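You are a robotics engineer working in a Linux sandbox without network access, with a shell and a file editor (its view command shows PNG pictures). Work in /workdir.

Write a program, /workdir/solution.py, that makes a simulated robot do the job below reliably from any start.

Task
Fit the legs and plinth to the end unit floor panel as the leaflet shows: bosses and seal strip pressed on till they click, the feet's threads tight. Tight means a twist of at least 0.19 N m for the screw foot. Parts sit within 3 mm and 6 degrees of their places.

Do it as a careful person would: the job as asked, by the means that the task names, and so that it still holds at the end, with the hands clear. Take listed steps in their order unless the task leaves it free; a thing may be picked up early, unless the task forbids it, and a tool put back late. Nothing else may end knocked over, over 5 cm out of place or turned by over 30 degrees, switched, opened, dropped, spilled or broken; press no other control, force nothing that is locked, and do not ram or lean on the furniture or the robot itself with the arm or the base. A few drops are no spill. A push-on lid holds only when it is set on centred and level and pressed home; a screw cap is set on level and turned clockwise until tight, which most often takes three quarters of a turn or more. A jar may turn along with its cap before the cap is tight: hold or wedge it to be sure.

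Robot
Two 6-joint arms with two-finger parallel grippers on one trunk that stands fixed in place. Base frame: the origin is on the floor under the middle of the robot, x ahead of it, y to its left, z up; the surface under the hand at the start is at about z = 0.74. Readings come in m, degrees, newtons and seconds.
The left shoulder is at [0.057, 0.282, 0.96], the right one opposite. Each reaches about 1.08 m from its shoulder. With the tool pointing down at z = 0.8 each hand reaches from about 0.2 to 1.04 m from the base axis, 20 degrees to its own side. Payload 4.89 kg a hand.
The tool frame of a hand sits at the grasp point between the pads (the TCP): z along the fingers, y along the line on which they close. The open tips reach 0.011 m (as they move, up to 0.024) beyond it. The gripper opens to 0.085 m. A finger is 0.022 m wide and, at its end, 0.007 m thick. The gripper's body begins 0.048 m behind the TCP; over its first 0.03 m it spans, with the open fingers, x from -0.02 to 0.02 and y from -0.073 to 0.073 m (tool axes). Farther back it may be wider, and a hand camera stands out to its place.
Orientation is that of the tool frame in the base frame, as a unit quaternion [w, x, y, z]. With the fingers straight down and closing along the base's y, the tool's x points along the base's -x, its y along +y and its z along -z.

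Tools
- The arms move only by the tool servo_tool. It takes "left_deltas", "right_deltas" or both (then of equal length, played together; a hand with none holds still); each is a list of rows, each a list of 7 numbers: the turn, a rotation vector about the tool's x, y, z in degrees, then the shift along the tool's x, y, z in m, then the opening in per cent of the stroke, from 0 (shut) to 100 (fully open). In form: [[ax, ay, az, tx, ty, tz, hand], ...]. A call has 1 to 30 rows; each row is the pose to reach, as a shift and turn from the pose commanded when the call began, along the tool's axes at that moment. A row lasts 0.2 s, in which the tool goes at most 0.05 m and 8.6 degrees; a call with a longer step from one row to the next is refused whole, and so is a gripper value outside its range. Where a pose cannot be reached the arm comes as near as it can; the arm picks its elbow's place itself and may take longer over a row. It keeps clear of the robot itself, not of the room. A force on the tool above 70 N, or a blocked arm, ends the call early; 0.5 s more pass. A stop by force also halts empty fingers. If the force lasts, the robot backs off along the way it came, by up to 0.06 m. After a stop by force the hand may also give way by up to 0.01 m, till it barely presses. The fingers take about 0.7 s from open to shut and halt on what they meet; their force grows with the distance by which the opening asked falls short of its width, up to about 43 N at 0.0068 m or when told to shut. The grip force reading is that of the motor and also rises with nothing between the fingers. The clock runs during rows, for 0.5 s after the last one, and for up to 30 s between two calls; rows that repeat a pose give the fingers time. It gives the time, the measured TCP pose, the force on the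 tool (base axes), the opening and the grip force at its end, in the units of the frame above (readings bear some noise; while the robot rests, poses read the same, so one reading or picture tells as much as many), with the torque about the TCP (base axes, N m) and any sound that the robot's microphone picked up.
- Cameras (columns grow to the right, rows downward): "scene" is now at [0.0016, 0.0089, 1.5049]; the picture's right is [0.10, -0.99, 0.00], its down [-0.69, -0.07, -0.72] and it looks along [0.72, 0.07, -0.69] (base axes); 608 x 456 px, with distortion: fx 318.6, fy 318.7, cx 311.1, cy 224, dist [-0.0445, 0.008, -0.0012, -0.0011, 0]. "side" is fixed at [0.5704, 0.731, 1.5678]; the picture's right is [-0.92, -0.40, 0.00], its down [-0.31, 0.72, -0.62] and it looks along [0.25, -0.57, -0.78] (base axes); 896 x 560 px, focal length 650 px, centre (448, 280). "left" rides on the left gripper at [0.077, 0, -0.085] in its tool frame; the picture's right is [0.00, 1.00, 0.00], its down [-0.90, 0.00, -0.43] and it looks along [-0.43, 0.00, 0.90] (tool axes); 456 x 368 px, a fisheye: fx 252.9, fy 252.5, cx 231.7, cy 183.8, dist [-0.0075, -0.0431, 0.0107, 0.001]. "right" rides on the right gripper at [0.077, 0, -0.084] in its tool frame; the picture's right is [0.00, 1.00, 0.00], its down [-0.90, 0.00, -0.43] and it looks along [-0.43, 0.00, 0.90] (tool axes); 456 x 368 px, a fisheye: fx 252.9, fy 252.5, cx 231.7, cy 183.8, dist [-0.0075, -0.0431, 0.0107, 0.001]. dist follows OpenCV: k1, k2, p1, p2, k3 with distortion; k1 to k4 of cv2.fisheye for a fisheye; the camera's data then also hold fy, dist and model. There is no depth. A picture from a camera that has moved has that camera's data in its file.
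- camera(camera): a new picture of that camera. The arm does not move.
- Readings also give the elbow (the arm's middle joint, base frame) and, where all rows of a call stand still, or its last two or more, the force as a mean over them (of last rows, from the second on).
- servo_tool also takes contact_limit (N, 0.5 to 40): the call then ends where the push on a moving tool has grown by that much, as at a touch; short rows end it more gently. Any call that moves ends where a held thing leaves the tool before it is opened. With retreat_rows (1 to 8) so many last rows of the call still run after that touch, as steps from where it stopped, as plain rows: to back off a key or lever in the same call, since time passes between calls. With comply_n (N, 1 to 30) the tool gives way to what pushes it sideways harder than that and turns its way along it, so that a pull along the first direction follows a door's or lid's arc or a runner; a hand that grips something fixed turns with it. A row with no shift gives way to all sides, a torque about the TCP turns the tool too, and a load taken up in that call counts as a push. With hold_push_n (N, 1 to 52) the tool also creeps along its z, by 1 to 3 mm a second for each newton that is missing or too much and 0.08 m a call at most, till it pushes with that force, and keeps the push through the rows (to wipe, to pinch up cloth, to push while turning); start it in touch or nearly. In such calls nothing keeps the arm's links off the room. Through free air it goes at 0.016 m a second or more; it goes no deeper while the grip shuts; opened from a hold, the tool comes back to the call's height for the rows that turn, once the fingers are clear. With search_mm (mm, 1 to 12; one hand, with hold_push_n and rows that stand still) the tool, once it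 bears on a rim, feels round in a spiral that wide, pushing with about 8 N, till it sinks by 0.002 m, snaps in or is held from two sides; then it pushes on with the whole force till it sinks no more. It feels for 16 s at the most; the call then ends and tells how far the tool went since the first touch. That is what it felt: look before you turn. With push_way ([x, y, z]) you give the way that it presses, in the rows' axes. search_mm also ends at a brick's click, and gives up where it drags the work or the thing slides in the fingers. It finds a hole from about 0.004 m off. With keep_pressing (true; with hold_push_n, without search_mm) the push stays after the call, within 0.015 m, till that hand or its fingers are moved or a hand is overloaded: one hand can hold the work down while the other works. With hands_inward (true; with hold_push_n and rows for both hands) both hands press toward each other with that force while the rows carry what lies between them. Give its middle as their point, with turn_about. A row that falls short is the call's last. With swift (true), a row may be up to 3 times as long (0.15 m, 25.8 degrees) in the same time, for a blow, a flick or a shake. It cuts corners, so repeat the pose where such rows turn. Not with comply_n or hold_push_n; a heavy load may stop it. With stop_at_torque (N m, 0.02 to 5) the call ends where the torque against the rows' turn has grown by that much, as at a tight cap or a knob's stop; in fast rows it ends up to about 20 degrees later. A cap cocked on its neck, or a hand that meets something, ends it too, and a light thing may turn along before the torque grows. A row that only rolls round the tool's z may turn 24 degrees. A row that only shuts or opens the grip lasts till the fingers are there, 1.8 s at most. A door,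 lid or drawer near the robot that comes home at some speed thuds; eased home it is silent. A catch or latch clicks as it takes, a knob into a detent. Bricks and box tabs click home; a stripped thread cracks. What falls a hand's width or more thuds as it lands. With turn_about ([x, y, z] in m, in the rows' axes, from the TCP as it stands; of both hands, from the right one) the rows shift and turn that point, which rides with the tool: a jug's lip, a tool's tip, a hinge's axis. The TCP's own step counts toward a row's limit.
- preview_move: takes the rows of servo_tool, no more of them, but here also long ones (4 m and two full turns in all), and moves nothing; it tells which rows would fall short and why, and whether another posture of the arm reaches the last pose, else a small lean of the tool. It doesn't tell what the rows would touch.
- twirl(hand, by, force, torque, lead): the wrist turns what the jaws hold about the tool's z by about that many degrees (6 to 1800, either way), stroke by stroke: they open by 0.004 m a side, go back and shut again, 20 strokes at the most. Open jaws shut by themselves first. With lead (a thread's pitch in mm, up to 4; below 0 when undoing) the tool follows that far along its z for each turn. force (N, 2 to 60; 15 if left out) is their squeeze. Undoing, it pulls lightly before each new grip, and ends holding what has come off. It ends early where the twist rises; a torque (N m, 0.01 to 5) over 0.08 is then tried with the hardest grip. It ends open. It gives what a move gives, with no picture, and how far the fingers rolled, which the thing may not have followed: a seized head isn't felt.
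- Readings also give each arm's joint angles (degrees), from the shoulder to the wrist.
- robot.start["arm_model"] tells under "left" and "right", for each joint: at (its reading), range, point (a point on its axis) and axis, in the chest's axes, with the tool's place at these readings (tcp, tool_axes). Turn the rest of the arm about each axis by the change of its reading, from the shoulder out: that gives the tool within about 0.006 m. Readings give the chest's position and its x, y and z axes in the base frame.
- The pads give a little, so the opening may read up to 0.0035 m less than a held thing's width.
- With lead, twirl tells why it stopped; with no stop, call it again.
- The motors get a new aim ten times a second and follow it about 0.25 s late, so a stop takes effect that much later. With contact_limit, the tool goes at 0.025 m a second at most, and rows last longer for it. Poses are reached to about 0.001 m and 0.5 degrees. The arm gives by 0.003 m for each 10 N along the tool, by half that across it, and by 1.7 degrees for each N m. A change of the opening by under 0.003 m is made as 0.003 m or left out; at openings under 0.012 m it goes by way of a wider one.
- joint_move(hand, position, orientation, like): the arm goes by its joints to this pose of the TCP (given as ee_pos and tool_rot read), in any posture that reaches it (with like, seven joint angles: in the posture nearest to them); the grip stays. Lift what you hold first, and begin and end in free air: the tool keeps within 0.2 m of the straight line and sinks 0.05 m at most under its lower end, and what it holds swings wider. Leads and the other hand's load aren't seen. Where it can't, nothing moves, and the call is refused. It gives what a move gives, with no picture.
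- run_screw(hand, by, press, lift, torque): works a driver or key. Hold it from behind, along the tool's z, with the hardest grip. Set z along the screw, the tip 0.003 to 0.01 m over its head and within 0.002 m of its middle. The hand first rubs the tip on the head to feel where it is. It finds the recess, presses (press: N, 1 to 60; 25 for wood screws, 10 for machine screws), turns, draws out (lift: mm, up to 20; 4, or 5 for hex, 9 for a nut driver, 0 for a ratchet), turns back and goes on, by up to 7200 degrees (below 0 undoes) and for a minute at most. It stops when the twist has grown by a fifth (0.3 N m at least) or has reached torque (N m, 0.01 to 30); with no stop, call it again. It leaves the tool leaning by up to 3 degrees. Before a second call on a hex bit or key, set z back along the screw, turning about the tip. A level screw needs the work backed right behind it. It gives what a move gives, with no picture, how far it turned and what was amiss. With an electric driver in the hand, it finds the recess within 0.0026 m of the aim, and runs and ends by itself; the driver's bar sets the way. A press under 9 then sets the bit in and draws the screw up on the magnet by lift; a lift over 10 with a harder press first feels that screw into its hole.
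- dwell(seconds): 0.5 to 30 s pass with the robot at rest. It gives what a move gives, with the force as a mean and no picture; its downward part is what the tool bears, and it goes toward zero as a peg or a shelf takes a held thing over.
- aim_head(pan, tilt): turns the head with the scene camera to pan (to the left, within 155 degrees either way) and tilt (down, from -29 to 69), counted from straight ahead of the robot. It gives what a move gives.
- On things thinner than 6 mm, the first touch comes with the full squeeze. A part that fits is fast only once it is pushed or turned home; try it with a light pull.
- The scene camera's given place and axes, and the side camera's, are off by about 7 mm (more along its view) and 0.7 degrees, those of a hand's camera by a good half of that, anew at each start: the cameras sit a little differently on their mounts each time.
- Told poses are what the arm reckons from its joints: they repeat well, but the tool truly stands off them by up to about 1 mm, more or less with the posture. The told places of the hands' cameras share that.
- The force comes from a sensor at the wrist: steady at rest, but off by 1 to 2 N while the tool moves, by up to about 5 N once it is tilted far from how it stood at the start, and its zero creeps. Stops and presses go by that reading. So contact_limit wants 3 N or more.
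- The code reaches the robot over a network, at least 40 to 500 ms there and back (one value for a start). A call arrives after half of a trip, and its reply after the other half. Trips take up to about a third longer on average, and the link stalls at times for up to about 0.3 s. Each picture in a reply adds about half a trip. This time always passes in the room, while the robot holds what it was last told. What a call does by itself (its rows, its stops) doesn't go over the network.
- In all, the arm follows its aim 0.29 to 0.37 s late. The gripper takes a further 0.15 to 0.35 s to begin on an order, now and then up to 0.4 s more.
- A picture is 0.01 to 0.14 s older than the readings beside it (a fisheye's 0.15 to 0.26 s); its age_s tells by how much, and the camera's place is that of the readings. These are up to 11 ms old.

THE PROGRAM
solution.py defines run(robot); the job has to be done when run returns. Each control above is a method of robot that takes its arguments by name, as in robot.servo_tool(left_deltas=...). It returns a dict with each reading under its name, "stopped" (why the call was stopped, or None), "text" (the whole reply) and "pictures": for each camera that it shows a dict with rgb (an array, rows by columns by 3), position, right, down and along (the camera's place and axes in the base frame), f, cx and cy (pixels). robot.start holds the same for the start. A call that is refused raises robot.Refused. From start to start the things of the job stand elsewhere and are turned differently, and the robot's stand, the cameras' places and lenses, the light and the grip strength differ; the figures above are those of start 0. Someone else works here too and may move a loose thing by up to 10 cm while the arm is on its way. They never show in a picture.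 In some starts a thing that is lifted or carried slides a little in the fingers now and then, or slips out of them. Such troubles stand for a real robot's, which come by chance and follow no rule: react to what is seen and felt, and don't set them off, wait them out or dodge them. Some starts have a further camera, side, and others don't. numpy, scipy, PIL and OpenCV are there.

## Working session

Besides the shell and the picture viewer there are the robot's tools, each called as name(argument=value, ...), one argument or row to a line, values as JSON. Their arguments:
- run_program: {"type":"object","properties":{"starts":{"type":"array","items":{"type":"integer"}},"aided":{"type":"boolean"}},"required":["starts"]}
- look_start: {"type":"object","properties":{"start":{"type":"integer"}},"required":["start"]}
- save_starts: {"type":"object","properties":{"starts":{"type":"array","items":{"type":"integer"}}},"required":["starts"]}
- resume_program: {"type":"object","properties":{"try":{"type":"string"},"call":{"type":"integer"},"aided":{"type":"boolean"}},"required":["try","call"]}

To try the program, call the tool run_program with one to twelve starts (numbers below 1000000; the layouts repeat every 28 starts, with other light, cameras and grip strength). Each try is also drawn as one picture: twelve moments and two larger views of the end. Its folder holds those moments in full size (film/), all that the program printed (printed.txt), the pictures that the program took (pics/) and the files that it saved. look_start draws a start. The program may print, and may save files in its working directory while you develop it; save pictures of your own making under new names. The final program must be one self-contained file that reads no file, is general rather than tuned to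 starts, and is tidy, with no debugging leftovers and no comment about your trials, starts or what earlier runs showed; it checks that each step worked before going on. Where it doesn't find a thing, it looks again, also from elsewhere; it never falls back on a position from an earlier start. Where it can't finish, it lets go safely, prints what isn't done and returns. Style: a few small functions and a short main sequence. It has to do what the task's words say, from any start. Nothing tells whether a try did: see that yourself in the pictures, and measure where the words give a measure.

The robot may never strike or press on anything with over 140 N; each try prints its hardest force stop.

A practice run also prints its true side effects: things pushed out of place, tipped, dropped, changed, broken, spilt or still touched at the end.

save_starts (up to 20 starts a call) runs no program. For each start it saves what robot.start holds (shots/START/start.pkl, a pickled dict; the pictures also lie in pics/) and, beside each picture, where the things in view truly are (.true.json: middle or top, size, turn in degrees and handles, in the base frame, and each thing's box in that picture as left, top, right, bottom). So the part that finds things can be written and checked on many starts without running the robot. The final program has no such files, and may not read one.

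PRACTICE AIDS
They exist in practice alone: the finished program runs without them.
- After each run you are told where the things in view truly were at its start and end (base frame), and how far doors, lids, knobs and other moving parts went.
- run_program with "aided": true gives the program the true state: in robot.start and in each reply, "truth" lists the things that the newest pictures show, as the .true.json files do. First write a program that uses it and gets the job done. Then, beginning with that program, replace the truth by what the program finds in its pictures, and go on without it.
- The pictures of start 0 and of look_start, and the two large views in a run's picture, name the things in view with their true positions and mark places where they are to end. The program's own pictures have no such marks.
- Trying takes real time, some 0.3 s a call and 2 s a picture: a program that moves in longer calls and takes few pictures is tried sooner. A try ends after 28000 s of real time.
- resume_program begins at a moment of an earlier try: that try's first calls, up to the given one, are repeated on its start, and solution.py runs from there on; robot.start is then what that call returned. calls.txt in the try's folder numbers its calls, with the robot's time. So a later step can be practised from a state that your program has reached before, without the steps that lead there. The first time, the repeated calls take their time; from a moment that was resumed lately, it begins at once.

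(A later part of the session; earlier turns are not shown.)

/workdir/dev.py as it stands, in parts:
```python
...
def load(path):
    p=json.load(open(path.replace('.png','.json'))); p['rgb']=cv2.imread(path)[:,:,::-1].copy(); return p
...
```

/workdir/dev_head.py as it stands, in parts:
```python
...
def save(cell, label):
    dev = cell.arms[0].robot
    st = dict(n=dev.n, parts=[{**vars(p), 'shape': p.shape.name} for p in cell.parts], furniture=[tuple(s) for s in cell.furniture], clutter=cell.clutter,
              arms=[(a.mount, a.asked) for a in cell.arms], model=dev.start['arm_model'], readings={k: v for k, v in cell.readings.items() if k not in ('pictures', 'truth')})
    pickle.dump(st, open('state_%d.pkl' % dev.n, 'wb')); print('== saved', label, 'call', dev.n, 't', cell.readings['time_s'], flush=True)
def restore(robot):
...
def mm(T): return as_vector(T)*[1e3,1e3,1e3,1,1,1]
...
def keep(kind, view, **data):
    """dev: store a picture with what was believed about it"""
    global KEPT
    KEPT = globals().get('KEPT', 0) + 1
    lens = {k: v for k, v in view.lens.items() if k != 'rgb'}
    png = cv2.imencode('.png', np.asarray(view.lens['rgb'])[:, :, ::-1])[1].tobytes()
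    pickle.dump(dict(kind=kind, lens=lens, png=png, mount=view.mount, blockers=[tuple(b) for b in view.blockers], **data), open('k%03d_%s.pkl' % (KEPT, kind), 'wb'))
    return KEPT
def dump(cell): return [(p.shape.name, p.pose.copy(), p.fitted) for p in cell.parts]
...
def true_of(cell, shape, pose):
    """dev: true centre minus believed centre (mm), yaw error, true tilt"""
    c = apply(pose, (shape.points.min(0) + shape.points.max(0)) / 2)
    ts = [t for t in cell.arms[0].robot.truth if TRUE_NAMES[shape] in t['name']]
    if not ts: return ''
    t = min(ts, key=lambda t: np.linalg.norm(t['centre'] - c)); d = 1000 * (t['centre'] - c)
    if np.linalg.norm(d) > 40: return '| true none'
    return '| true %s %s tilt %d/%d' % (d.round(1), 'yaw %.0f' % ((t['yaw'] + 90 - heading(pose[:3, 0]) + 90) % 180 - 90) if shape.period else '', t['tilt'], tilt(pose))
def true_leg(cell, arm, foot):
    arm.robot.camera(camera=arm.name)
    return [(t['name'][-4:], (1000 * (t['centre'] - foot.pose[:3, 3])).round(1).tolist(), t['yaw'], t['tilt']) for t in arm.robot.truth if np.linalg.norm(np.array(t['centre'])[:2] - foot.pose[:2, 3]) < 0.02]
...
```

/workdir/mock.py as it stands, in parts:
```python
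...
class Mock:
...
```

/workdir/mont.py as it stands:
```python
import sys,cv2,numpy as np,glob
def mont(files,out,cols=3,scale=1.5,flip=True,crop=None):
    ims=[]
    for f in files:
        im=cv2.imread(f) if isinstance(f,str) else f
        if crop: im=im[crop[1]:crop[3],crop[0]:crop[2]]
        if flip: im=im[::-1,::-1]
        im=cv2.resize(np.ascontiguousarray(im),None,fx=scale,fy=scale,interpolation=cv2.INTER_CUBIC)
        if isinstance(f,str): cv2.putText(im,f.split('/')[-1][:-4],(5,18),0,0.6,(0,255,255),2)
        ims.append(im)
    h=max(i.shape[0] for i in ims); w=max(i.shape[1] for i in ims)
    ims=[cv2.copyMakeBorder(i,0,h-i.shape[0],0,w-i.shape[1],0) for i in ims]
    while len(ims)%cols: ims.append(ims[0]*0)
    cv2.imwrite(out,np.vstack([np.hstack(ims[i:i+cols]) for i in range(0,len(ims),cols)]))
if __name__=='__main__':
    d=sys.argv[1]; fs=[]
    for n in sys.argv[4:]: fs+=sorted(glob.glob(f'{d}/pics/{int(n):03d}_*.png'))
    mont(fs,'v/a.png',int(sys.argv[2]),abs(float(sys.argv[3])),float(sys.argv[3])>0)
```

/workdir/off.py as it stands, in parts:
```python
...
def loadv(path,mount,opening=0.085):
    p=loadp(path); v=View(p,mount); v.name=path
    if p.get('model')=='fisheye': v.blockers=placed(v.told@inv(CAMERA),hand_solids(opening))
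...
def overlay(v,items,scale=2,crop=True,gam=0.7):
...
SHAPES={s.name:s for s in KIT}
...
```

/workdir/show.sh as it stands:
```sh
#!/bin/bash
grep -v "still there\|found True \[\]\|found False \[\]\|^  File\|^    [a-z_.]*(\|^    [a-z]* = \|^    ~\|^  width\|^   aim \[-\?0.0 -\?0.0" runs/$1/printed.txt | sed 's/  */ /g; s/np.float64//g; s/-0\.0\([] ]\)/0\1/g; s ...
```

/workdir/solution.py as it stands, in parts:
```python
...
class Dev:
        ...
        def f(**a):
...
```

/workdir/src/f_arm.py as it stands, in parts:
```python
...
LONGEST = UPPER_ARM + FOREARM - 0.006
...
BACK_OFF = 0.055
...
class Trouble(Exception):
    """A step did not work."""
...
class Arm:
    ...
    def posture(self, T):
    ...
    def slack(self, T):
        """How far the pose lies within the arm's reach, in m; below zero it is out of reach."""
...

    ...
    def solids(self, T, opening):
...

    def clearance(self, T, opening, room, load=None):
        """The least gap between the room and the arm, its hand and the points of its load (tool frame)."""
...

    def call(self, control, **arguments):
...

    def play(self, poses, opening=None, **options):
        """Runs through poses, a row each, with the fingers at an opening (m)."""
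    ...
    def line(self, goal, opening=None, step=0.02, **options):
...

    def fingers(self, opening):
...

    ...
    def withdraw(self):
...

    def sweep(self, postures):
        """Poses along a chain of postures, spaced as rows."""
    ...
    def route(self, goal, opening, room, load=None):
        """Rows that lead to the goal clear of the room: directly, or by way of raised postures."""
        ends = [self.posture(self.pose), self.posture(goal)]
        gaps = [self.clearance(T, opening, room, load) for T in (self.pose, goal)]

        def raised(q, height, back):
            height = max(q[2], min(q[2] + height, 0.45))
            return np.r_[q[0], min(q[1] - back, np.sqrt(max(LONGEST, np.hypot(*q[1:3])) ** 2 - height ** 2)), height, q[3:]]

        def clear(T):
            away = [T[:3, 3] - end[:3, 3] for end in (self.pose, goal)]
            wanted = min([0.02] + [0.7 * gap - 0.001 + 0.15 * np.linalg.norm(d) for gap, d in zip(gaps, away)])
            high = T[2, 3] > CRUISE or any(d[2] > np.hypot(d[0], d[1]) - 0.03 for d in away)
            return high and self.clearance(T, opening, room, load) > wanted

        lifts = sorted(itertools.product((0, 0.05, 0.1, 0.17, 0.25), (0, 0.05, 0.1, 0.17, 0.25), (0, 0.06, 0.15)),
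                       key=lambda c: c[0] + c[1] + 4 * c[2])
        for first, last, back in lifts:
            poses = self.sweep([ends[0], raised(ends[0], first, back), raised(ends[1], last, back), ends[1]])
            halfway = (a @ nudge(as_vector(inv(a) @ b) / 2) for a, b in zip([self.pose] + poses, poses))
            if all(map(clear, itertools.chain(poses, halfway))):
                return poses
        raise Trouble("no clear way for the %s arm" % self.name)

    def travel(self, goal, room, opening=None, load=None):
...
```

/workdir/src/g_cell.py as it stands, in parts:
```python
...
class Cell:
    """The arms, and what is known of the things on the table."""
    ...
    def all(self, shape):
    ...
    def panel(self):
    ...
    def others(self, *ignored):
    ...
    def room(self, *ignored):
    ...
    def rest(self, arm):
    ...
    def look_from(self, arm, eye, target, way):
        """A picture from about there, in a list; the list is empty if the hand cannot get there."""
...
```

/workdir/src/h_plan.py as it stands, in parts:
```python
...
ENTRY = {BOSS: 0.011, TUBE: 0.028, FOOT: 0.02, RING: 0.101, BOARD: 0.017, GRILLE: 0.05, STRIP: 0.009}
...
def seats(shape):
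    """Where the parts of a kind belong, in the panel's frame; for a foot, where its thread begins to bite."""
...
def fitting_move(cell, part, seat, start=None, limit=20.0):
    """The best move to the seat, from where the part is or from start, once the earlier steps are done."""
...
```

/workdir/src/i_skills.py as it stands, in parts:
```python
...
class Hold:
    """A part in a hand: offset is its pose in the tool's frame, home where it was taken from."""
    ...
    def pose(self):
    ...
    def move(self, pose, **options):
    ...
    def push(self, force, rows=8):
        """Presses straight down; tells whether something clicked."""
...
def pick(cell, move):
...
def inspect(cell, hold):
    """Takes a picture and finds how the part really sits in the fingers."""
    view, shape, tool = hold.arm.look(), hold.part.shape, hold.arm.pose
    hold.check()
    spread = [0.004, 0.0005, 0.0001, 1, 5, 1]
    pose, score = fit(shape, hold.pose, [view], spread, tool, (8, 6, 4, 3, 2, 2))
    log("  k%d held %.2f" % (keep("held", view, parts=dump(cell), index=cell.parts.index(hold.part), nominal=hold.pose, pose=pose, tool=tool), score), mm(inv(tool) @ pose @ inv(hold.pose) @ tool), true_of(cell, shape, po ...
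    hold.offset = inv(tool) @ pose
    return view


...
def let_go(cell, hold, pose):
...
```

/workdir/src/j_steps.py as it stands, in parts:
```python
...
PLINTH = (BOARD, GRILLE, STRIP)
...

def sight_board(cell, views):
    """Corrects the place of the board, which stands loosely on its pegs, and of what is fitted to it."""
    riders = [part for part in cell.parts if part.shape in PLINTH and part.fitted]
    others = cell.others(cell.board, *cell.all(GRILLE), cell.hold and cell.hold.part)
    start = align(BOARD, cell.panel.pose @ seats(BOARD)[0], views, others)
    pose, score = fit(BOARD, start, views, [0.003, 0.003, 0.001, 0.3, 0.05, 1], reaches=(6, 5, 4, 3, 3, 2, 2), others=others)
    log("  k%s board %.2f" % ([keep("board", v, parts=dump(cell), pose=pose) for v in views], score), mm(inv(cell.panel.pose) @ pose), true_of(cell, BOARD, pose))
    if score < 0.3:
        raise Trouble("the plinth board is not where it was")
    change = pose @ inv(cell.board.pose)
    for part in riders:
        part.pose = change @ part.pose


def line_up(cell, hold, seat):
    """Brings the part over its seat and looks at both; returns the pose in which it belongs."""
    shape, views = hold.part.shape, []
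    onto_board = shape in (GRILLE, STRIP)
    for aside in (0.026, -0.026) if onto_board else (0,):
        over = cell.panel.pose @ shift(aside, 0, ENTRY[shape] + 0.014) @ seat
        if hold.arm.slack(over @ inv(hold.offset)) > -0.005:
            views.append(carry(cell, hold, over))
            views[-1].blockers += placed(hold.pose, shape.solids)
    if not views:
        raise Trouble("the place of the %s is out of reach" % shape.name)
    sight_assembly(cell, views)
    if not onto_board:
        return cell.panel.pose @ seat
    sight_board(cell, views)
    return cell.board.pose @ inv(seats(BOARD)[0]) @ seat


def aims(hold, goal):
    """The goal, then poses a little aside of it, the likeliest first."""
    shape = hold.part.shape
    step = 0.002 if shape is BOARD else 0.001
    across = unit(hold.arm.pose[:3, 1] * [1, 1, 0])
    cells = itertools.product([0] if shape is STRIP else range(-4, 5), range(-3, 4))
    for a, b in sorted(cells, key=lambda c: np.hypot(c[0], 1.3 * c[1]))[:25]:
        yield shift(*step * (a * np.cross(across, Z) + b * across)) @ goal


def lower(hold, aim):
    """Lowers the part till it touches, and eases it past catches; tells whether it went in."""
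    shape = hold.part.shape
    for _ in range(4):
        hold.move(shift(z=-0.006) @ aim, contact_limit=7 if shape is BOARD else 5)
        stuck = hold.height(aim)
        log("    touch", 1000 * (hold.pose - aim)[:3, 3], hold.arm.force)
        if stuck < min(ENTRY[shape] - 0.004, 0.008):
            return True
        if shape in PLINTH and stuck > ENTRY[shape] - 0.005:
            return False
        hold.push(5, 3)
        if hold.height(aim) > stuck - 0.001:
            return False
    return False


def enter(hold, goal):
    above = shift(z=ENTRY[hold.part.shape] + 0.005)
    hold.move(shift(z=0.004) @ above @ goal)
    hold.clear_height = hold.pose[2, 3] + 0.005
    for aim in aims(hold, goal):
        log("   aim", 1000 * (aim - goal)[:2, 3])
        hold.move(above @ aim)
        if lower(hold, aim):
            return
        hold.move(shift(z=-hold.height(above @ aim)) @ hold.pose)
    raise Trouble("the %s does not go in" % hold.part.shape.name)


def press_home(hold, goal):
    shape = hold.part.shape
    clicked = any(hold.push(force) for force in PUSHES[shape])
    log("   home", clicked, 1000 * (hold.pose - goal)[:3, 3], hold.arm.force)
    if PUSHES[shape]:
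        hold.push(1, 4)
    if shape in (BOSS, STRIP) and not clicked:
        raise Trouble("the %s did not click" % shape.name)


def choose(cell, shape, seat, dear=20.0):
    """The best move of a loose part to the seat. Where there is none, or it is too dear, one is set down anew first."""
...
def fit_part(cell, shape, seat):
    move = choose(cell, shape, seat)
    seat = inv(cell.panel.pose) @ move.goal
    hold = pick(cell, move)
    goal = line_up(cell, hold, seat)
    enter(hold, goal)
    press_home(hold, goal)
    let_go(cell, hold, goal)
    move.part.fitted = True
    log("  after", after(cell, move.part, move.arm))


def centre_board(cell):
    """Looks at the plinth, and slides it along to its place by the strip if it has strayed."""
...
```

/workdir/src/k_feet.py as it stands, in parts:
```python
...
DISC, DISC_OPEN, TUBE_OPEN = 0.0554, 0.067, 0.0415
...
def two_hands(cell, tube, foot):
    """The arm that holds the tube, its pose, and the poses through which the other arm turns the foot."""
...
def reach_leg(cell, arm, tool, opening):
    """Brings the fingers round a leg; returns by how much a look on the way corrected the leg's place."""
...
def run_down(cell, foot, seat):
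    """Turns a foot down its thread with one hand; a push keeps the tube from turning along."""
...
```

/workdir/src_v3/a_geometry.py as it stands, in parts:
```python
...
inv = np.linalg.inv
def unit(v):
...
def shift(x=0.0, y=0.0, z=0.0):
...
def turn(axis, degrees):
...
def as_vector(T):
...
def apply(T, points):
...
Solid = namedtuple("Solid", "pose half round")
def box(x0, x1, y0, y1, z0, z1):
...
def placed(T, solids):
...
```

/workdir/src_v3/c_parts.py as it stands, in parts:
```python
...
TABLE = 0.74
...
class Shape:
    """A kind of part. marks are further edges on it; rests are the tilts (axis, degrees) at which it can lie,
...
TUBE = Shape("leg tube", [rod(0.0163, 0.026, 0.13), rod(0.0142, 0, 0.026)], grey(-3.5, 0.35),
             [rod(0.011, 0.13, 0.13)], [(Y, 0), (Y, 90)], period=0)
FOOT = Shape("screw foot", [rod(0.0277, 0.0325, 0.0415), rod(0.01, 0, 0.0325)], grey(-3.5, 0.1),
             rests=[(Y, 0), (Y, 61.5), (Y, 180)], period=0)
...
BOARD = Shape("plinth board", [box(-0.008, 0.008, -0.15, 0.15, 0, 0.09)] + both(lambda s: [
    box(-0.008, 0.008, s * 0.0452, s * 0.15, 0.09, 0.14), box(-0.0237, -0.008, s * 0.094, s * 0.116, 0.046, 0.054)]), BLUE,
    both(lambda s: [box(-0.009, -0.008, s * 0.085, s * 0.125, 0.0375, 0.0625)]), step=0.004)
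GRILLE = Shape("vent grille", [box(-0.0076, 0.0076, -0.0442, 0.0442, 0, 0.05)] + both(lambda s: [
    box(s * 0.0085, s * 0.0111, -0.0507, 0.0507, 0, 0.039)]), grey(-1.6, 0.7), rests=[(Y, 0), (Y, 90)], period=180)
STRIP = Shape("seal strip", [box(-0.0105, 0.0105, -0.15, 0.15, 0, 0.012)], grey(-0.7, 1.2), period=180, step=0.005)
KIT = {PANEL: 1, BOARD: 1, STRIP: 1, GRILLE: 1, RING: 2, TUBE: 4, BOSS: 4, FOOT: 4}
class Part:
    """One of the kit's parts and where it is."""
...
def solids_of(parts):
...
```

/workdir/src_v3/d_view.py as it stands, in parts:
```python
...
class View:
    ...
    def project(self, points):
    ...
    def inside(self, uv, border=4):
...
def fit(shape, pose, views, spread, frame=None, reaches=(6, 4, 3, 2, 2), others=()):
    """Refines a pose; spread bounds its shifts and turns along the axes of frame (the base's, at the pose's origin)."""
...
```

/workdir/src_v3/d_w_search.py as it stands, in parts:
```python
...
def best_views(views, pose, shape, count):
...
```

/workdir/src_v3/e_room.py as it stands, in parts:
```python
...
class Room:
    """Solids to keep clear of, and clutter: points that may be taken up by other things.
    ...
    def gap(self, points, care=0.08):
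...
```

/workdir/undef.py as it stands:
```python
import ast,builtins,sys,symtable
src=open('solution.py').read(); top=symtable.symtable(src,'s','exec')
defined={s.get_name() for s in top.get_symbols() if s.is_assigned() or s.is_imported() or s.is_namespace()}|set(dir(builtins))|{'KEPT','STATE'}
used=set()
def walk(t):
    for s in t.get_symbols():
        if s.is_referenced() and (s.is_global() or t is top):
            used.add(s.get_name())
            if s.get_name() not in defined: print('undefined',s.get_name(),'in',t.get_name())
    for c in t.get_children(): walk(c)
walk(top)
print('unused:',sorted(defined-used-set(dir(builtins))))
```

```bash
cd /workdir && export OMP_NUM_THREADS=1 && cat >> off.py <<'EOF'
def statecell(path,n=0):
    from mock import Mock
    st=pickle.load(open(path,'rb')); r=Mock(n); r.start={**r.start,**st['readings'],'arm_model':st['model']}; r.d=dict(r.start)
    cell=Cell(r); cell.furniture=[Solid(*s) for s in st['furniture']]; cell.clutter=st['clutter']
    for d in st['parts']:
        p=Part(SHAPES[d['shape']],d['pose']); vars(p).update({k:v for k,v in d.items() if k!='shape'}); cell.parts.append(p)
    for a,(m,asked) in zip(cell.arms,st['arms']): a.mount,a.asked=m,asked
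    return cell
def log(*a): pass
EOF
cat > t_route.py <<'EOF'
from off import *
cell=statecell('runs/026_start0/state_276.pkl')
seat=seats(GRILLE)[0]; m=fitting_move(cell,cell.all(GRILLE)[0],seat); arm=m.arm
tool=m.start@m.grip.pose
cell.rest(cell.other(arm)); cell.travel(arm,tool@shift(z=-BACK_OFF),0.044); arm.line(tool,0.022); hold=cell.hold=Hold(m,tool); hold.move(shift(z=0.03)@hold.pose)
seat=inv(cell.panel.pose)@m.goal
other=cell.other(arm); room=Room(cell.furniture+cell.others(hold.part)+other.solids(other.pose,other.opening),cell.clutter); load=apply(hold.offset,GRILLE.points)
print('start',arm.posture(arm.pose),arm.clearance(arm.pose,0.022,room,load),arm.pose[:3,3])
for aside in (0.026,-0.026):
    goal=cell.panel.pose@shift(aside,0,0.064)@seat@inv(hold.offset)
    print('goal',arm.posture(goal),arm.slack(goal),arm.clearance(goal,0.022,room,load),goal[:3,3])
    try: arm.route(goal,0.022,room,load); print('ok')
    except Trouble as t:
        print(t)
        a,b=arm.posture(arm.pose),arm.posture(goal)
        def raised(q, height, back):
            height = max(q[2], min(q[2] + height, 0.45))
            return np.r_[q[0], min(q[1] - back, np.sqrt(max(LONGEST, np.hypot(*q[1:3])) ** 2 - height ** 2)), height, q[3:]]
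        for c in ((0.17,0.05,0),(0.25,0.1,0.06)):
            for T in arm.sweep([a,raised(a,c[0],c[2]),raised(b,c[1],c[2]),b]): print('   ',T[:3,3],'%.4f %.4f'%(arm.clearance(T,0.022,room),room.gap(apply(T,load))))
            print()
EOF
python3 t_route.py
```

```text
start [ -5.4459   0.8005   0.0908   1.5966   9.8695 -80.7851] 0.019450852777235402 [0.9542 0.2416 0.8154]
goal [-12.1379   0.5553   0.2331   1.9496  -9.7607  78.0273] 0.1104786172385025 0.015608010763707087 [0.6717 0.1092 0.9583]
no clear way for the left arm
    [0.9505 0.242  0.8347] 0.0160 0.0458
    [0.9463 0.2424 0.857 ] 0.0190 0.0608
    [0.9415 0.2428 0.8821] 0.0287 0.0595
    [0.9362 0.2433 0.9099] 0.0330 0.0542
    [0.9304 0.2439 0.9401] 0.0330 0.0485
    [0.9242 0.2445 0.9726] 0.0330 0.0540
    [0.9163 0.241  0.9856] 0.0330 0.0577
    [0.9072 0.2349 0.986 ] 0.0330 0.0534
    [0.8976 0.2286 0.9864] 0.0330 0.0509
    [0.8875 0.2221 0.9869] 0.0330 0.0496
    [0.8771 0.2155 0.9875] 0.0330 0.0490
    [0.8664 0.2088 0.9881] 0.0330 0.0485
    [0.8554 0.2021 0.9889] 0.0330 0.0480
    [0.8442 0.1954 0.9896] 0.0330 0.0485
    [0.8327 0.1887 0.9905] 0.0330 0.0504
    [0.8212 0.1821 0.9914] 0.0330 0.0548
    [0.8096 0.1756 0.9924] 0.0330 0.0618
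    [0.798  0.1692 0.9934] 0.0330 0.0616
    [0.7864 0.163  0.9945] 0.0330 0.0609
    [0.7749 0.157  0.9957] 0.0330 0.0604
    [0.7635 0.1512 0.9968] 0.0330 0.0601
    [0.7523 0.1456 0.9981] 0.0330 0.0597
    [0.7413 0.1403 0.9993] 0.0330 0.0598
    [0.7307 0.1352 1.0005] 0.0330 0.0599
    [0.7204 0.1304 1.0018] 0.0330 0.0604
    [0.7106 0.1259 1.003 ] 0.0330 0.0589
    [0.7012 0.1218 1.0042] 0.0330 0.0596
    [0.6924 0.1179 1.0054] 0.0330 0.0606
    [0.6841 0.1144 1.0065] 0.0330 0.0617
    [0.6765 0.1112 1.0076] 0.0330 0.0631
    [0.6717 0.1092 1.0006] 0.0330 0.0568
    [0.6717 0.1092 0.9779] 0.0330 0.0343
    [0.6717 0.1092 0.9583] 0.0330 0.0156

    [0.9493 0.2421 0.8343] 0.0147 0.0447
    [0.9437 0.2426 0.856 ] 0.0167 0.0588
    [0.9375 0.2432 0.8802] 0.0247 0.0556
    [0.9307 0.2439 0.9068] 0.0292 0.0487
    [0.9233 0.2446 0.9356] 0.0330 0.0414
    [0.9154 0.2453 0.9664] 0.0330 0.0433
    [0.9069 0.2461 0.9992] 0.0330 0.0653
    [0.898  0.247  1.0338] 0.0330 0.0800
    [0.8886 0.247  1.0653] 0.0330 0.0800
    [0.8779 0.2408 1.0645] 0.0330 0.0800
    [0.8668 0.2344 1.0637] 0.0330 0.0800
    [0.8553 0.228  1.0629] 0.0330 0.0800
    [0.8434 0.2216 1.0621] 0.0330 0.0800
    [0.8313 0.2151 1.0614] 0.0330 0.0800
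    [0.8189 0.2086 1.0608] 0.0330 0.0800
    [0.8064 0.2022 1.0601] 0.0330 0.0800
    [0.7936 0.1958 1.0596] 0.0330 0.0800
    [0.7808 0.1896 1.0591] 0.0330 0.0800
    [0.7678 0.1834 1.0587] 0.0330 0.0800
    [0.7549 0.1775 1.0583] 0.0330 0.0800
    [0.742  0.1716 1.058 ] 0.0330 0.0800
    [0.7291 0.166  1.0578] 0.0330 0.0800
    [0.7164 0.1605 1.0576] 0.0330 0.0800
    [0.7038 0.1553 1.0575] 0.0330 0.0800
    [0.6914 0.1503 1.0574] 0.0330 0.0800
    [0.6793 0.1456 1.0574] 0.0330 0.0800
    [0.6676 0.1411 1.0574] 0.0330 0.0800
    [0.6562 0.1368 1.0575] 0.0330 0.0800
    [0.6452 0.1329 1.0576] 0.0330 0.0800
    [0.6347 0.1292 1.0578] 0.0330 0.0800
    [0.6247 0.1257 1.058 ] 0.0330 0.0800
    [0.6152 0.1226 1.0582] 0.0330 0.0800
    [0.6242 0.1194 1.0392] 0.0330 0.0800
    [0.638  0.1165 1.0156] 0.0330 0.0800
    [0.6506 0.1138 0.9942] 0.0330 0.0573
    [0.6618 0.1113 0.975 ] 0.0330 0.0350
    [0.6717 0.1092 0.9583] 0.0330 0.0156

goal [-11.2741   0.6042   0.2333   1.8009  -9.789   78.9034] 0.11042208224434798 0.015608010763706983 [0.7237 0.1089 0.9582]
ok
```

```bash
cd /workdir && export OMP_NUM_THREADS=1 && cat > t_strip2.py <<'EOF'
from off import *
for run,n in (('026_start8',39),('026_start0',39)):
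    cell=statecell('runs/%s/state_%d.pkl'%(run,n)); mounts={a.name:a.mount for a in cell.arms}
    views=[loadv(f,mounts[f.split('_')[-1][:-4]]) for f in sorted(glob.glob('runs/%s/pics/0*_[lr]*t.png'%run)) if 0<int(f.split('/')[-1][:3])<=n]
    T0=cell.all(STRIP)[0].pose; views=best_views(views,T0,STRIP,8); others=cell.others(cell.all(STRIP)[0])
    print(run,T0[:3,3],len(views))
    for h in (0.011,0.012,0.013,0.014,0.015):
      o=[]
      for w,L in ((0.0105,0.15),(0.0102,0.15),(0.0108,0.15),(0.0105,0.149),(0.0105,0.151)):
        sh=Shape('s',[box(-w,w,-L,L,0,h)],STRIP.colour,step=0.002)
        T=T0.copy(); T[2,3]=TABLE
        p,s=fit(sh,T,views,[0.003,0.003,0.00001,0.001,0.001,1],others=others); o.append('%.3f %s'%(s,(1000*(p-T)[:2,3]).round(1)))
      print(h,*o,sep=' | ')
    ims=[overlay(v,[(STRIP,T0)],scale=3,gam=1) for v in views[:4]]
    cv2.imwrite('v/%s.png'%run[-1],mont(ims)) if 0 else None
    for i,v in enumerate(views):
        for s in (1,-1):
            e=v.project(apply(T0,[[0,s*0.15,0.006]])); toward=(apply(inv(T0),v.pose[:3,3])[1]*s>0.17)
            if v.inside(e,15)[0] and toward:
                im=overlay(v,[(STRIP,T0)],scale=8,crop=False,gam=1.0); c=(e[0]*8).astype(int); cv2.imwrite('v/e_%s_%d.png'%(run[-1],i),np.pad(im,((200,200),(200,200),(0,0)))[c[1]:c[1]+400,c[0]:c[0]+400])
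ims=[cv2.imread(f) for f in sorted(glob.glob('v/e_*.png'))][:4]; print(len(ims)); cv2.imwrite('v/a.png',np.hstack(ims))
EOF
rm -f v/e_*; python3 t_strip2.py
```

```text
026_start8 [0.6423 0.1453 0.74  ] 8
0.011 | 0.721 [ 0.2 -0.6] | 0.700 [ 0.2 -0.6] | 0.722 [ 0.2 -0.5] | 0.718 [ 0.2 -0.9] | 0.720 [0.2 0.3]
0.012 | 0.759 [ 0.3 -1. ] | 0.736 [ 0.3 -0.9] | 0.759 [ 0.3 -1. ] | 0.752 [ 0.3 -0.8] | 0.752 [ 0.3 -0.5]
0.013 | 0.782 [ 0.4 -0.9] | 0.760 [ 0.4 -0.9] | 0.781 [ 0.4 -0.9] | 0.772 [ 0.3 -0.3] | 0.775 [ 0.4 -0.9]
0.014 | 0.787 [ 0.5 -0.9] | 0.766 [ 0.5 -0.9] | 0.783 [ 0.5 -0.9] | 0.778 [0.4 0. ] | 0.780 [ 0.5 -1.4]
0.015 | 0.772 [ 0.5 -0.9] | 0.753 [ 0.6 -0.9] | 0.765 [ 0.5 -0.9] | 0.764 [ 0.5 -0. ] | 0.763 [ 0.6 -1.3]
026_start0 [0.643  0.0936 0.7404] 8
0.011 | 0.737 [0.1 0.3] | 0.707 [0.1 0.3] | 0.748 [0.  0.3] | 0.734 [0.1 0.5] | 0.733 [0.1 0.6]
0.012 | 0.766 [0.2 0.1] | 0.731 [0.3 0.1] | 0.761 [0.1 0.1] | 0.765 [0.2 1.2] | 0.765 [ 0.2 -0.2]
0.013 | 0.776 [0.3 0.1] | 0.746 [0.2 0.1] | 0.780 [0.2 0.1] | 0.775 [0.3 1.3] | 0.774 [ 0.2 -0.5]
0.014 | 0.774 [0.3 0.2] | 0.749 [0.4 0.2] | 0.775 [0.3 0.2] | 0.776 [0.4 1.2] | 0.771 [ 0.3 -0.4]
0.015 | 0.755 [0.4 0.3] | 0.735 [0.5 0.4] | 0.751 [0.4 0.3] | 0.760 [0.5 1.3] | 0.749 [ 0.4 -0. ]
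4
```

View /workdir/v/a.png

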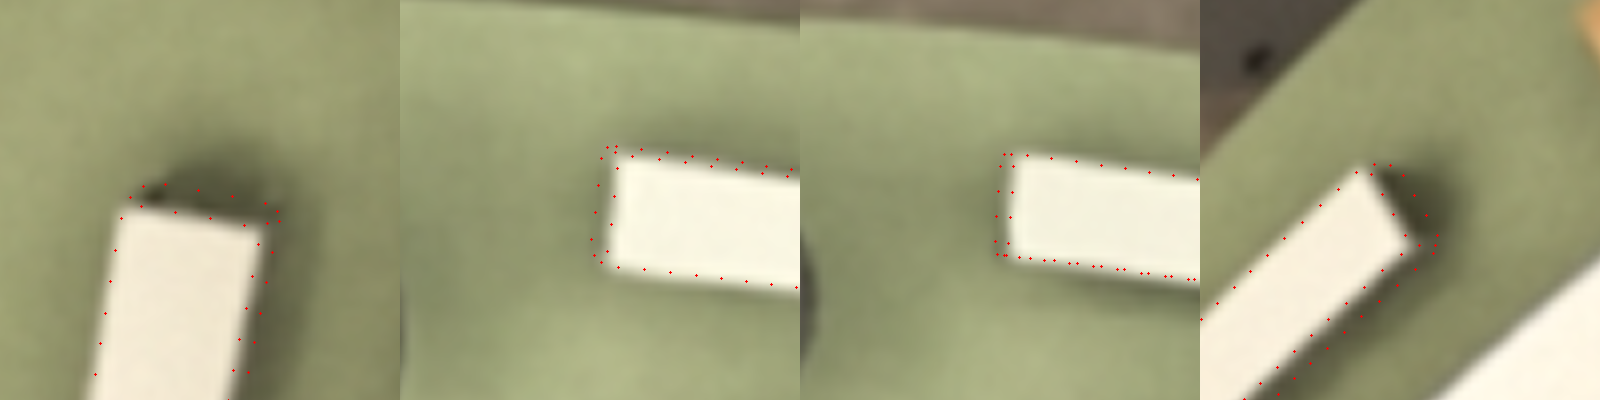

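```bash
cd /workdir && cp -r src src_v4 && python3 - <<'EOF'
import re
def sub(f,a,b):
    s=open(f).read(); assert s.count(a)==1,(f,a,s.count(a)); open(f,'w').write(s.replace(a,b))
sub('src/c_parts.py','box(-0.0105, 0.0105, -0.15, 0.15, 0, 0.012)','box(-0.0106, 0.0106, -0.15, 0.15, 0, 0.0135)')
sub('src/f_arm.py','''        def clear(T):
            away = [T[:3, 3] - end[:3, 3] for end in (self.pose, goal)]
            wanted = min([0.02] + [0.7 * gap - 0.001 + 0.15 * np.linalg.norm(d) for gap, d in zip(gaps, away)])
''','''        def clear(T):
            away = [T[:3, 3] - end[:3, 3] for end in (self.pose, goal)]
            wanted = min([0.02] + [0.7 * gap - 0.001 + 0.15 * np.linalg.norm(d) for gap, d in zip(gaps, away)])
            wanted = min(wanted, care * wanted)
''')
sub('src/f_arm.py','for first, last, back in lifts:','for care, (first, last, back) in itertools.product((1, 0.5), lifts):')
sub('src/i_skills.py','spread = [0.004, 0.0005, 0.0001, 1, 5, 1]','spread = [0.004, 0.0005, 0.0001, 1, 0.03 if shape is STRIP else 5, 1]')
s=open('src/j_steps.py').read()
a=s.index('def sight_board'); b=s.index('def line_up')
s=s[:a]+'''def sight_board(cell, views):
    """Corrects the place of the board, which stands loosely on its pegs, and of what is fitted to it."""
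    board, hold = cell.board.pose, cell.hold
    riders = [part for part in cell.parts if part.shape in PLINTH and part.fitted]
    whole = Shape("plinth", placed(inv(board), solids_of(riders)), None, BOARD.marks)
    others = cell.others(*riders, hold and hold.part)
    fits = [fit(whole, board @ shift(y=y), views, [0.002, 0.003, 0.0005, 0.2, 0.05, 0.5], reaches=(5, 4, 3, 3, 2, 2), others=others)
            for y in (0, 0.005, -0.005, 0.01, -0.01)]
    pose, score = max(fits, key=lambda entry: entry[1] - 3 * np.linalg.norm((entry[0] - board)[:3, 3]))
    log("  k%s board %.2f" % ([keep("board", v, parts=dump(cell), pose=pose) for v in views], score), mm(inv(cell.panel.pose) @ pose), true_of(cell, BOARD, pose))
    if score < 0.3:
        raise Trouble("the plinth board is not where it was")
    for part in riders:
        part.pose = pose @ inv(board) @ part.pose


'''+s[b:]
a=s.index('def aims'); b=s.index('def lower')
s=s[:a]+'''def aims(hold, goal):
    """The goal, then poses a little aside of it, the likeliest first."""
    shape = hold.part.shape
    step = 0.002 if shape is BOARD else 0.001
    across = unit(hold.arm.pose[:3, 1] * [1, 1, 0])
    cells = itertools.product([0] if shape is STRIP else range(-3, 4), range(-3, 4))
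    return [shift(*step * (a * np.cross(across, Z) + b * across)) @ goal
            for a, b in sorted(cells, key=lambda c: np.hypot(c[0], 1.3 * c[1]))]


'''+s[b:]
a=s.index('def enter'); b=s.index('def press_home')
s=s[:a]+'''def enter(cell, hold, seat):
    """Puts the part into its seat, with a new look and a wider search each time that it won't go; returns its pose."""
    above = shift(z=ENTRY[hold.part.shape] + 0.005)
    for count in (5, 11, 21):
        goal = line_up(cell, hold, seat)
        hold.move(shift(z=0.004) @ above @ goal)
        hold.clear_height = hold.pose[2, 3] + 0.005
        for aim in aims(hold, goal)[:count]:
            log("   aim", 1000 * (aim - goal)[:2, 3])
            hold.move(above @ aim)
            if lower(hold, aim):
                return goal
            hold.move(shift(z=-hold.height(above @ aim)) @ hold.pose)
    raise Trouble("the %s does not go in" % hold.part.shape.name)


'''+s[b:]
s=s.replace('''    goal = line_up(cell, hold, seat)
    enter(hold, goal)
''','''    goal = enter(cell, hold, seat)
''')
open('src/j_steps.py','w').write(s)
EOF
cat > e27.py <<'EOF'
def strip_test(cell):
    seat=seats(STRIP)[0]; move=choose(cell,STRIP,seat); seat=inv(cell.panel.pose)@move.goal
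    hold=pick(cell,move); goal=line_up(cell,hold,seat)
    along=cell.panel.pose[:3,1]; off=shift(*0.007*along); above=shift(z=0.014)
    hold.move(shift(z=0.004)@above@off@goal)
    for aim in aims(hold,off@goal):
        hold.move(above@aim)
        if lower(hold,aim): break
        hold.move(shift(z=-hold.height(above@aim))@hold.pose)
    for y in (7,6,5,4,3,2,1,0,-2,-4):
        at=shift(*0.001*(y-7)*along)@aim
        hold.move(shift(z=0.003)@at); hold.move(shift(z=-0.005)@at,contact_limit=4)
        c=hold.push(25); log('y',y,c,mm(inv(goal)@hold.pose),hold.arm.force); hold.push(1,4)
        if c: break
        hold.move(shift(z=0.003-hold.height(at))@hold.pose)
    let_go(cell,hold,goal); move.part.fitted=True
    x,y=cell.board.pose[:2,3]
    for side in (0.15,-0.15):
        v=cell.look_from(move.arm,(x-0.1,y+side,0.99),(x+0.13,y+side),0)
        if v:
            b,s1=fit(BOARD,cell.board.pose,v,[.002,.003,.001,.2,.1,.5],others=cell.others(cell.board)); p,s2=fit(STRIP,move.part.pose,v,[.002,.004,.001,.2,.1,.5],others=cell.others(move.part))
            log('k%d'%keep('after',v[0],parts=dump(cell),index=cell.parts.index(move.part),pose=p),s1,s2,mm(inv(b)@p))
def run(robot):
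    cell, resumed = restore(robot)
    strip_test(cell); save(cell,'strip')
    centre_board(cell); save(cell,'centred')
    seat=seats(FOOT)[0]
    fit_part(cell,FOOT,seat); save(cell,'foot in')
    foot = [p for p in cell.all(FOOT) if p.fitted][0]
    run_down(cell, foot, seat); save(cell, 'run down')
    tube=min(cell.all(TUBE),key=lambda p:np.linalg.norm((p.pose-foot.pose)[:2,3]))
    holder,pose,poses=two_hands(cell,tube,foot); turner=cell.other(holder)
    cell.rest(turner)
    reach_leg(cell,holder,pose,TUBE_OPEN); holder.fingers(0); log('holder',holder.opening,holder.force,holder.twist)
    change=reach_leg(cell,turner,poses[0],DISC_OPEN); turner.fingers(0); log('turner',turner.opening,turner.force,turner.twist,holder.force,holder.twist); save(cell,'both')
    log(true_leg(cell,turner,foot))
    c=shift(*foot.pose[:3,3])
    for stroke_ in range(3):
        T0=turner.pose
        for a in range(2,len(poses)*8-7,2):
            r=turner.play([c@turn(Z,-a)@inv(c)@T0]); turner.call('dwell',seconds=0.5)
            log(a,'%.1f'%as_vector(turner.pose@inv(T0))[5],'%.3f %.3f'%(turner.twist,holder.twist),turner.force,holder.force)
            if abs(turner.twist)>0.9 or 'crack' in r['text']: break
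        log(true_leg(cell,turner,foot))
        if abs(turner.twist)>0.9 or 'crack' in r['text']: break
        turner.fingers(DISC_OPEN); turner.line(T0); turner.fingers(0)
    turner.fingers(DISC_OPEN); log(true_leg(cell,turner,foot)); turner.withdraw(); cell.rest(turner); holder.withdraw(); cell.rest(holder)
EOF
./build.sh e27.py runs/026_start8/state_288.pkl; python3 undef.py
```

```text
unused: ['attempt', 'find_kit', 'os', 'run', 'time', 'truth', 'wrap']
```

resume_program(
  try="026_start8",
  call=288,
  aided=true,
)

```text
start 8: the program ran to its end; ended at 820 s after 179 calls; force stops 0; side effects: none; picture: runs/027_start8/film.png
truly, at the start (base frame, m): end unit floor panel middle [0.809, 0.169, 0.749], turned -93.0 degrees; leg tube middle [0.632, 0.377, 0.805], turned -52.0 degrees; leg tube middle [0.62, 0.478, 0.805], turned -90.0 degrees; leg tube middle [0.995, 0.477, 0.805], turned 81.0 degrees; leg tube middle [0.872, 0.53, 0.805], turned 112.0 degrees; plinth peg ring middle [0.672, -0.045, 0.755], turned -89.0 degrees; plinth peg ring middle [0.634, -0.133, 0.755], turned -176.0 degrees; notched plinth board middle [0.975, 0.05, 0.816], turned -90.0 degrees; plinth vent grille middle [0.966, 0.271, 0.765], turned -90.0 degrees; leg boss middle [0.854, 0.467, 0.768], turned -90.0 degrees; screw foot middle [0.806, -0.052, 0.761], turned -54.0 degrees; leg boss middle [0.854, 0.383, 0.768], turned -90.0 degrees; screw foot middle [0.727, -0.18, 0.761], turned 131.0 degrees; leg boss middle [0.773, 0.376, 0.768], turned -102.0 degrees; screw foot middle [0.906, -0.113, 0.761], turned -90.0 degrees; leg boss middle [0.936, 0.383, 0.768], turned -90.0 degrees
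truly, at the end (base frame, m): end unit floor panel middle [0.808, 0.169, 0.749], turned -93.0 degrees; leg tube middle [0.835, 0.062, 0.828], turned -86.0 degrees; leg tube middle [0.847, 0.272, 0.828], turned -31.0 degrees; leg tube middle [0.741, 0.067, 0.828], turned 60.0 degrees; leg tube middle [0.752, 0.277, 0.828], turned 18.0 degrees; plinth peg ring middle [0.847, 0.061, 0.806], turned -94.0 degrees; plinth peg ring middle [0.859, 0.271, 0.806], turned -92.0 degrees; notched plinth board middle [0.89, 0.166, 0.828], turned -93.0 degrees; plinth vent grille middle [0.898, 0.164, 0.873], turned -93.0 degrees; leg boss middle [0.741, 0.067, 0.769], turned -144.0 degrees; screw foot middle [0.847, 0.272, 0.884], turned 48.0 degrees; leg boss middle [0.836, 0.062, 0.769], turned -108.0 degrees; screw foot middle [0.727, -0.18, 0.761], turned 131.0 degrees; leg boss middle [0.752, 0.277, 0.769], turned -77.0 degrees; screw foot middle [0.906, -0.113, 0.761], turned -90.0 degrees; leg boss middle [0.847, 0.272, 0.769], turned -93.0 degrees
o_tool {'hold_push_n': 22, 'push_way': [0.01, -0.0, 1.0], 'stop_at_torque': 0.35}  
    #402 712s servo_tool {'hold_push_n': 22, 'push_way': [0.01, -0.0, 1.0], 'stop_at_torque': 0.35}  
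    turned 42 sank 3.4 [-0.6 0.0 20.9] 0.0500
    left 3.7 [('tube', [0.8, -0.5, -36.8], -141.0, 0), ('ring', [12.8, -0.5, -58.8], -91.0, 0), ('foot', [0.8, -0.5, 20.2], 46.0, 0), ('boss', [0.8, 0.5, -95.8], -93.0, 0)]
    #409 732s servo_tool {'hold_push_n': 22, 'push_way': [-0.0, -0.0, 1.0], 'stop_at_torque': 0.35}  
    #410 736s servo_tool {'hold_push_n': 22, 'push_way': [-0.0, -0.0, 1.0], 'stop_at_torque': 0.35}  
    turned 42 sank 1.3 [0.2 -1.3 21.9] 0.0800
    left 2.8 [('tube', [0.8, 0.5, -35.9], -29.0, 0), ('ring', [12.8, -0.5, -57.9], -92.0, 0), ('foot', [0.8, 0.5, 21.1], 69.0, 0), ('boss', [0.8, 0.5, -94.9], -93.0, 0)]
== saved run down call 415 t 741.6
  holder left lean 59 heading -71 gap 5.7 turner lean 55 n 5
  k17 assembly 0.71 [0.3 -0.2 -0.2 0.0 0.0 -0.1] | true [ 0.7  0.7 -0.3] yaw 0 tilt 0/0
holder 0.0320 [3.5 -0.6 -3.0] -0.4400
  k18 assembly 0.75 [0.5 -0.4 0.1 0.0 -0.1 0.6] | true [ 0.2  1.2 -0.4] yaw -0 tilt 0/0
turner 0.0561 [0.1 -1.2 2.6] 0.0500 [2.7 -0.3 -3.2] -0.4500
== saved both call 427 t 771.3
[('tube', [1.0, 0.9, -35.8], -29.0, 0), ('ring', [13.0, -0.1, -57.8], -92.0, 0), ('foot', [-0.0, 0.9, 21.2], 69.0, 0), ('boss', [1.0, 0.9, -94.8], -93.0, 0)]
2 -1.8 0.230 -0.630 [0.8 -1.3 -0.2] [3.1 -0.7 -2.6]
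4 -4.0 0.290 -0.680 [0.0 -1.6 0.4] [3.1 -0.4 -2.5]
6 -5.6 0.200 -0.620 [-0.3 -1.1 2.7] [3.9 -0.9 -2.8]
8 -8.1 0.360 -0.730 [-2.8 -1.7 2.8] [4.9 -0.6 -2.6]
10 -10.2 0.350 -0.720 [-3.9 -2.0 3.3] [6.4 0.0 -2.9]
12 -11.8 0.390 -0.750 [-0.5 -0.4 2.7] [2.9 -1.1 -2.7]
14 -14.0 0.290 -0.670 [-2.2 -1.5 2.9] [5.8 -0.4 -2.9]
16 -16.0 0.340 -0.750 [-2.6 0.2 3.2] [5.3 -1.0 -2.9]
18 -18.0 0.340 -0.580 [-3.2 -0.5 4.2] [5.7 -1.7 -2.6]
20 -20.0 0.290 -0.510 [-3.5 -1.7 3.7] [8.7 -0.1 -3.0]
22 -21.3 0.810 -1.050 [-3.9 -1.4 2.0] [6.7 -0.2 -3.1]
24 -24.2 0.810 -1.050 [-3.0 0.1 2.7] [7.4 -1.2 -2.9]
26 -26.0 0.860 -1.080 [-4.3 -1.1 2.4] [8.2 -0.9 -2.8]
28 -27.9 0.480 -0.830 [-2.1 1.5 1.8] [6.5 -2.4 -2.9]
30 -29.8 0.990 -1.230 [-2.3 -0.2 0.1] [7.1 -2.0 -2.9]
[('tube', [-0.0, -0.1, -35.8], -33.0, 0), ('ring', [13.0, -0.1, -57.8], -92.0, 0), ('foot', [-0.0, 0.9, 21.2], 47.0, 0), ('boss', [1.0, 0.9, -94.8], -93.0, 0)]
[('tube', [-0.0, 0.9, -35.8], -31.0, 0), ('ring', [13.0, -0.1, -57.8], -92.0, 0), ('foot', [-0.0, 1.9, 20.2], 48.0, 0), ('boss', [1.0, 0.9, -94.8], -93.0, 0)]
```

```bash
cd /workdir; ./show.sh 027_start8 220 | head -90
```

```text
k1 reach seal strip left cost 0.7 lean 9 score 0.98 moved [1.0 -1.0 0 0 0 -0.1] at [643.2 144.3 740.0] 
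 k2 held 0.88 [-1.7 0 0 0 0 0] 
 k3 held 0.87 [-0.9 -0.1 0 0.1 0 0.2] 
 k4 assembly 0.77 [0.4 -0.2 0.1 -0.1 0 -0.1] | true [ 0.9 -0.1 -0.7] yaw 0 tilt 0/0
 k[5, 6] board 0.74 [89.1 -2.1 -0.7 -0.1 0 -0.2] | true [0.8 1.3 0.1] yaw 0 tilt 0/0
 touch [0.6 -0.6 8.2] [-0.3 -0.2 0.5]
 touch [-0.2 0.1 8.2] [0.2 -1.1 0.4]
 touch [-0.2 -1.1 -1.6] [-0.2 -0.4 0.1]
y 7 False [-0.7 -6.7 -1.5 0.3 0.2 0.2] [-3.3 -0.1 24.9]
y 6 False [-0.9 -6.1 -1.5 0.2 0.3 -0.1] [-2.6 -0.4 25.3]
y 5 False [-1.2 -5.1 -1.7 0.2 0.3 0] [-2.9 -0.2 25.3]
y 4 False [-1.3 -4.0 -1.6 0.3 0.2 0.2] [-2.4 -0.4 23.8]
y 3 False [-1.6 -3.1 -1.6 0.3 0.2 -0.1] [-2.6 0.1 23.5]
y 2 False [-1.1 -2.3 -1.7 0.3 0.3 -0.1] [-2.7 -1.0 24.9]
 #343 585s servo_tool {'hold_push_n': 25, 'push_way': [0.18, -0.0, 0.98]} heard: snap
y 1 True [-1.2 0 -1.5 0.3 0.3 -0.1] [-2.8 -2.8 24.8]
k7 0.7015 0.9262 [-0.9 0 131.8 0 0 -179.9]
k8 0.6385 0.8959 [-0.1 -0.5 131.7 0 -0.1 179.8]
== saved strip call 352 t 598.6
 k9 assembly 0.78 [-0.3 0.1 -0.1 0 -0.1 0.1] | true [ 1.1 -0.2 -0.6] yaw 0 tilt 0/0
 k[10, 11] board 0.76 [90.2 1.1 -1.9 0.1 0 -0.1] | true [0.9 0.3 1.2] yaw 0 tilt 0/0
== saved centred call 358 t 605.5
k12 reach screw foot left cost 0 lean 0 score 0.86 moved [0.1 0.3 -0.1 0 0 0] at [805.1 -51.5 739.8] | true [ 0.9 -0.5 0.5] tilt 0/0
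 k13 held 0.79 [-0.1 0.2 0 0.1 0.2 0] | true [ 0.8 -0.4 0.1] tilt 0/0
 k14 assembly 0.81 [0.3 0.1 0 -0.1 0 0] | true [ 0.8 -0.2 -0.6] yaw 0 tilt 0/0
 touch [-0.2 0.4 -1.2] [-0.6 -0.2 0.8]
 home False [0 0.3 -1.4] [-0.6 -0.5 4.6]
 after k15 0.76 [ 0.4 -0.9 -1.2 -0. 0.3 -0. ] | true [ 1. -1.4 -1.3] tilt 0/0 t=637
== saved foot in call 377 t 637.1
 run down left 43 lean 0
 k16 assembly 0.79 [-0.1 -0.7 -0.1 0.1 0.1 -0.1] | true [ 1. 0.4 -0.5] yaw 0 tilt 0/0
 #385 657s servo_tool {'hold_push_n': 22, 'push_way': [0.0, 0.0, 1.0], 'stop_at_torque': 0.35} 
 #386 662s servo_tool {'hold_push_n': 22, 'push_way': [0.0, 0.0, 1.0], 'stop_at_torque': 0.35} 
 turned 42 sank 3.4 [-0.7 -0.3 21.1] 0.0200
 left 9.5 [('tube', [0.8, -0.5, -42.6], -119.0, 0), ('ring', [12.8, -0.5, -64.6], -91.0, 0), ('foot', [0.8, -0.5, 20.4], -3.0, 0), ('boss', [0.8, 0.5, -101.6], -93.0, 0)]
 #393 682s servo_tool {'hold_push_n': 22, 'push_way': [0.0, 0.0, 1.0], 'stop_at_torque': 0.35} 
 #394 687s servo_tool {'hold_push_n': 22, 'push_way': [0.0, 0.0, 1.0], 'stop_at_torque': 0.35} 
 turned 42 sank 3.3 [-0.1 -0.8 20.8] 0.0500
 left 6.7 [('tube', [0.8, -0.5, -39.8], -131.0, 0), ('ring', [12.8, -0.5, -61.8], -91.0, 0), ('foot', [0.8, -0.5, 20.2], 22.0, 0), ('boss', [0.8, 0.5, -98.8], -93.0, 0)]
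 #401 707s servo_tool {'hold_push_n': 22, 'push_way': [0.01, -0.0, 1.0], 'stop_at_torque': 0.35} 
 #402 712s servo_tool {'hold_push_n': 22, 'push_way': [0.01, -0.0, 1.0], 'stop_at_torque': 0.35} 
 turned 42 sank 3.4 [-0.6 0 20.9] 0.0500
 left 3.7 [('tube', [0.8, -0.5, -36.8], -141.0, 0), ('ring', [12.8, -0.5, -58.8], -91.0, 0), ('foot', [0.8, -0.5, 20.2], 46.0, 0), ('boss', [0.8, 0.5, -95.8], -93.0, 0)]
 #409 732s servo_tool {'hold_push_n': 22, 'push_way': [-0.0, -0.0, 1.0], 'stop_at_torque': 0.35} 
 #410 736s servo_tool {'hold_push_n': 22, 'push_way': [-0.0, -0.0, 1.0], 'stop_at_torque': 0.35} 
 turned 42 sank 1.3 [0.2 -1.3 21.9] 0.0800
 left 2.8 [('tube', [0.8, 0.5, -35.9], -29.0, 0), ('ring', [12.8, -0.5, -57.9], -92.0, 0), ('foot', [0.8, 0.5, 21.1], 69.0, 0), ('boss', [0.8, 0.5, -94.9], -93.0, 0)]
== saved run down call 415 t 741.6
 holder left lean 59 heading -71 gap 5.7 turner lean 55 n 5
 k17 assembly 0.71 [0.3 -0.2 -0.2 0 0 -0.1] | true [ 0.7 0.7 -0.3] yaw 0 tilt 0/0
holder 0.0320 [3.5 -0.6 -3.0] -0.4400
 k18 assembly 0.75 [0.5 -0.4 0.1 0 -0.1 0.6] | true [ 0.2 1.2 -0.4] yaw -0 tilt 0/0
turner 0.0561 [0.1 -1.2 2.6] 0.0500 [2.7 -0.3 -3.2] -0.4500
== saved both call 427 t 771.3
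[('tube', [1.0, 0.9, -35.8], -29.0, 0), ('ring', [13.0, -0.1, -57.8], -92.0, 0), ('foot', [-0.0, 0.9, 21.2], 69.0, 0), ('boss', [1.0, 0.9, -94.8], -93.0, 0)]
2 -1.8 0.230 -0.630 [0.8 -1.3 -0.2] [3.1 -0.7 -2.6]
4 -4.0 0.290 -0.680 [0 -1.6 0.4] [3.1 -0.4 -2.5]
6 -5.6 0.200 -0.620 [-0.3 -1.1 2.7] [3.9 -0.9 -2.8]
8 -8.1 0.360 -0.730 [-2.8 -1.7 2.8] [4.9 -0.6 -2.6]
10 -10.2 0.350 -0.720 [-3.9 -2.0 3.3] [6.4 0 -2.9]
12 -11.8 0.390 -0.750 [-0.5 -0.4 2.7] [2.9 -1.1 -2.7]
14 -14.0 0.290 -0.670 [-2.2 -1.5 2.9] [5.8 -0.4 -2.9]
16 -16.0 0.340 -0.750 [-2.6 0.2 3.2] [5.3 -1.0 -2.9]
18 -18.0 0.340 -0.580 [-3.2 -0.5 4.2] [5.7 -1.7 -2.6]
20 -20.0 0.290 -0.510 [-3.5 -1.7 3.7] [8.7 -0.1 -3.0]
22 -21.3 0.810 -1.050 [-3.9 -1.4 2.0] [6.7 -0.2 -3.1]
24 -24.2 0.810 -1.050 [-3.0 0.1 2.7] [7.4 -1.2 -2.9]
26 -26.0 0.860 -1.080 [-4.3 -1.1 2.4] [8.2 -0.9 -2.8]
28 -27.9 0.480 -0.830 [-2.1 1.5 1.8] [6.5 -2.4 -2.9]
30 -29.8 0.990 -1.230 [-2.3 -0.2 0.1] [7.1 -2.0 -2.9]
[('tube', [-0.0, -0.1, -35.8], -33.0, 0), ('ring', [13.0, -0.1, -57.8], -92.0, 0), ('foot', [-0.0, 0.9, 21.2], 47.0, 0), ('boss', [1.0, 0.9, -94.8], -93.0, 0)]
[('tube', [-0.0, 0.9, -35.8], -31.0, 0), ('ring', [13.0, -0.1, -57.8], -92.0, 0), ('foot', [-0.0, 1.9, 20.2], 48.0, 0), ('boss', [1.0, 0.9, -94.8], -93.0, 0)]
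```

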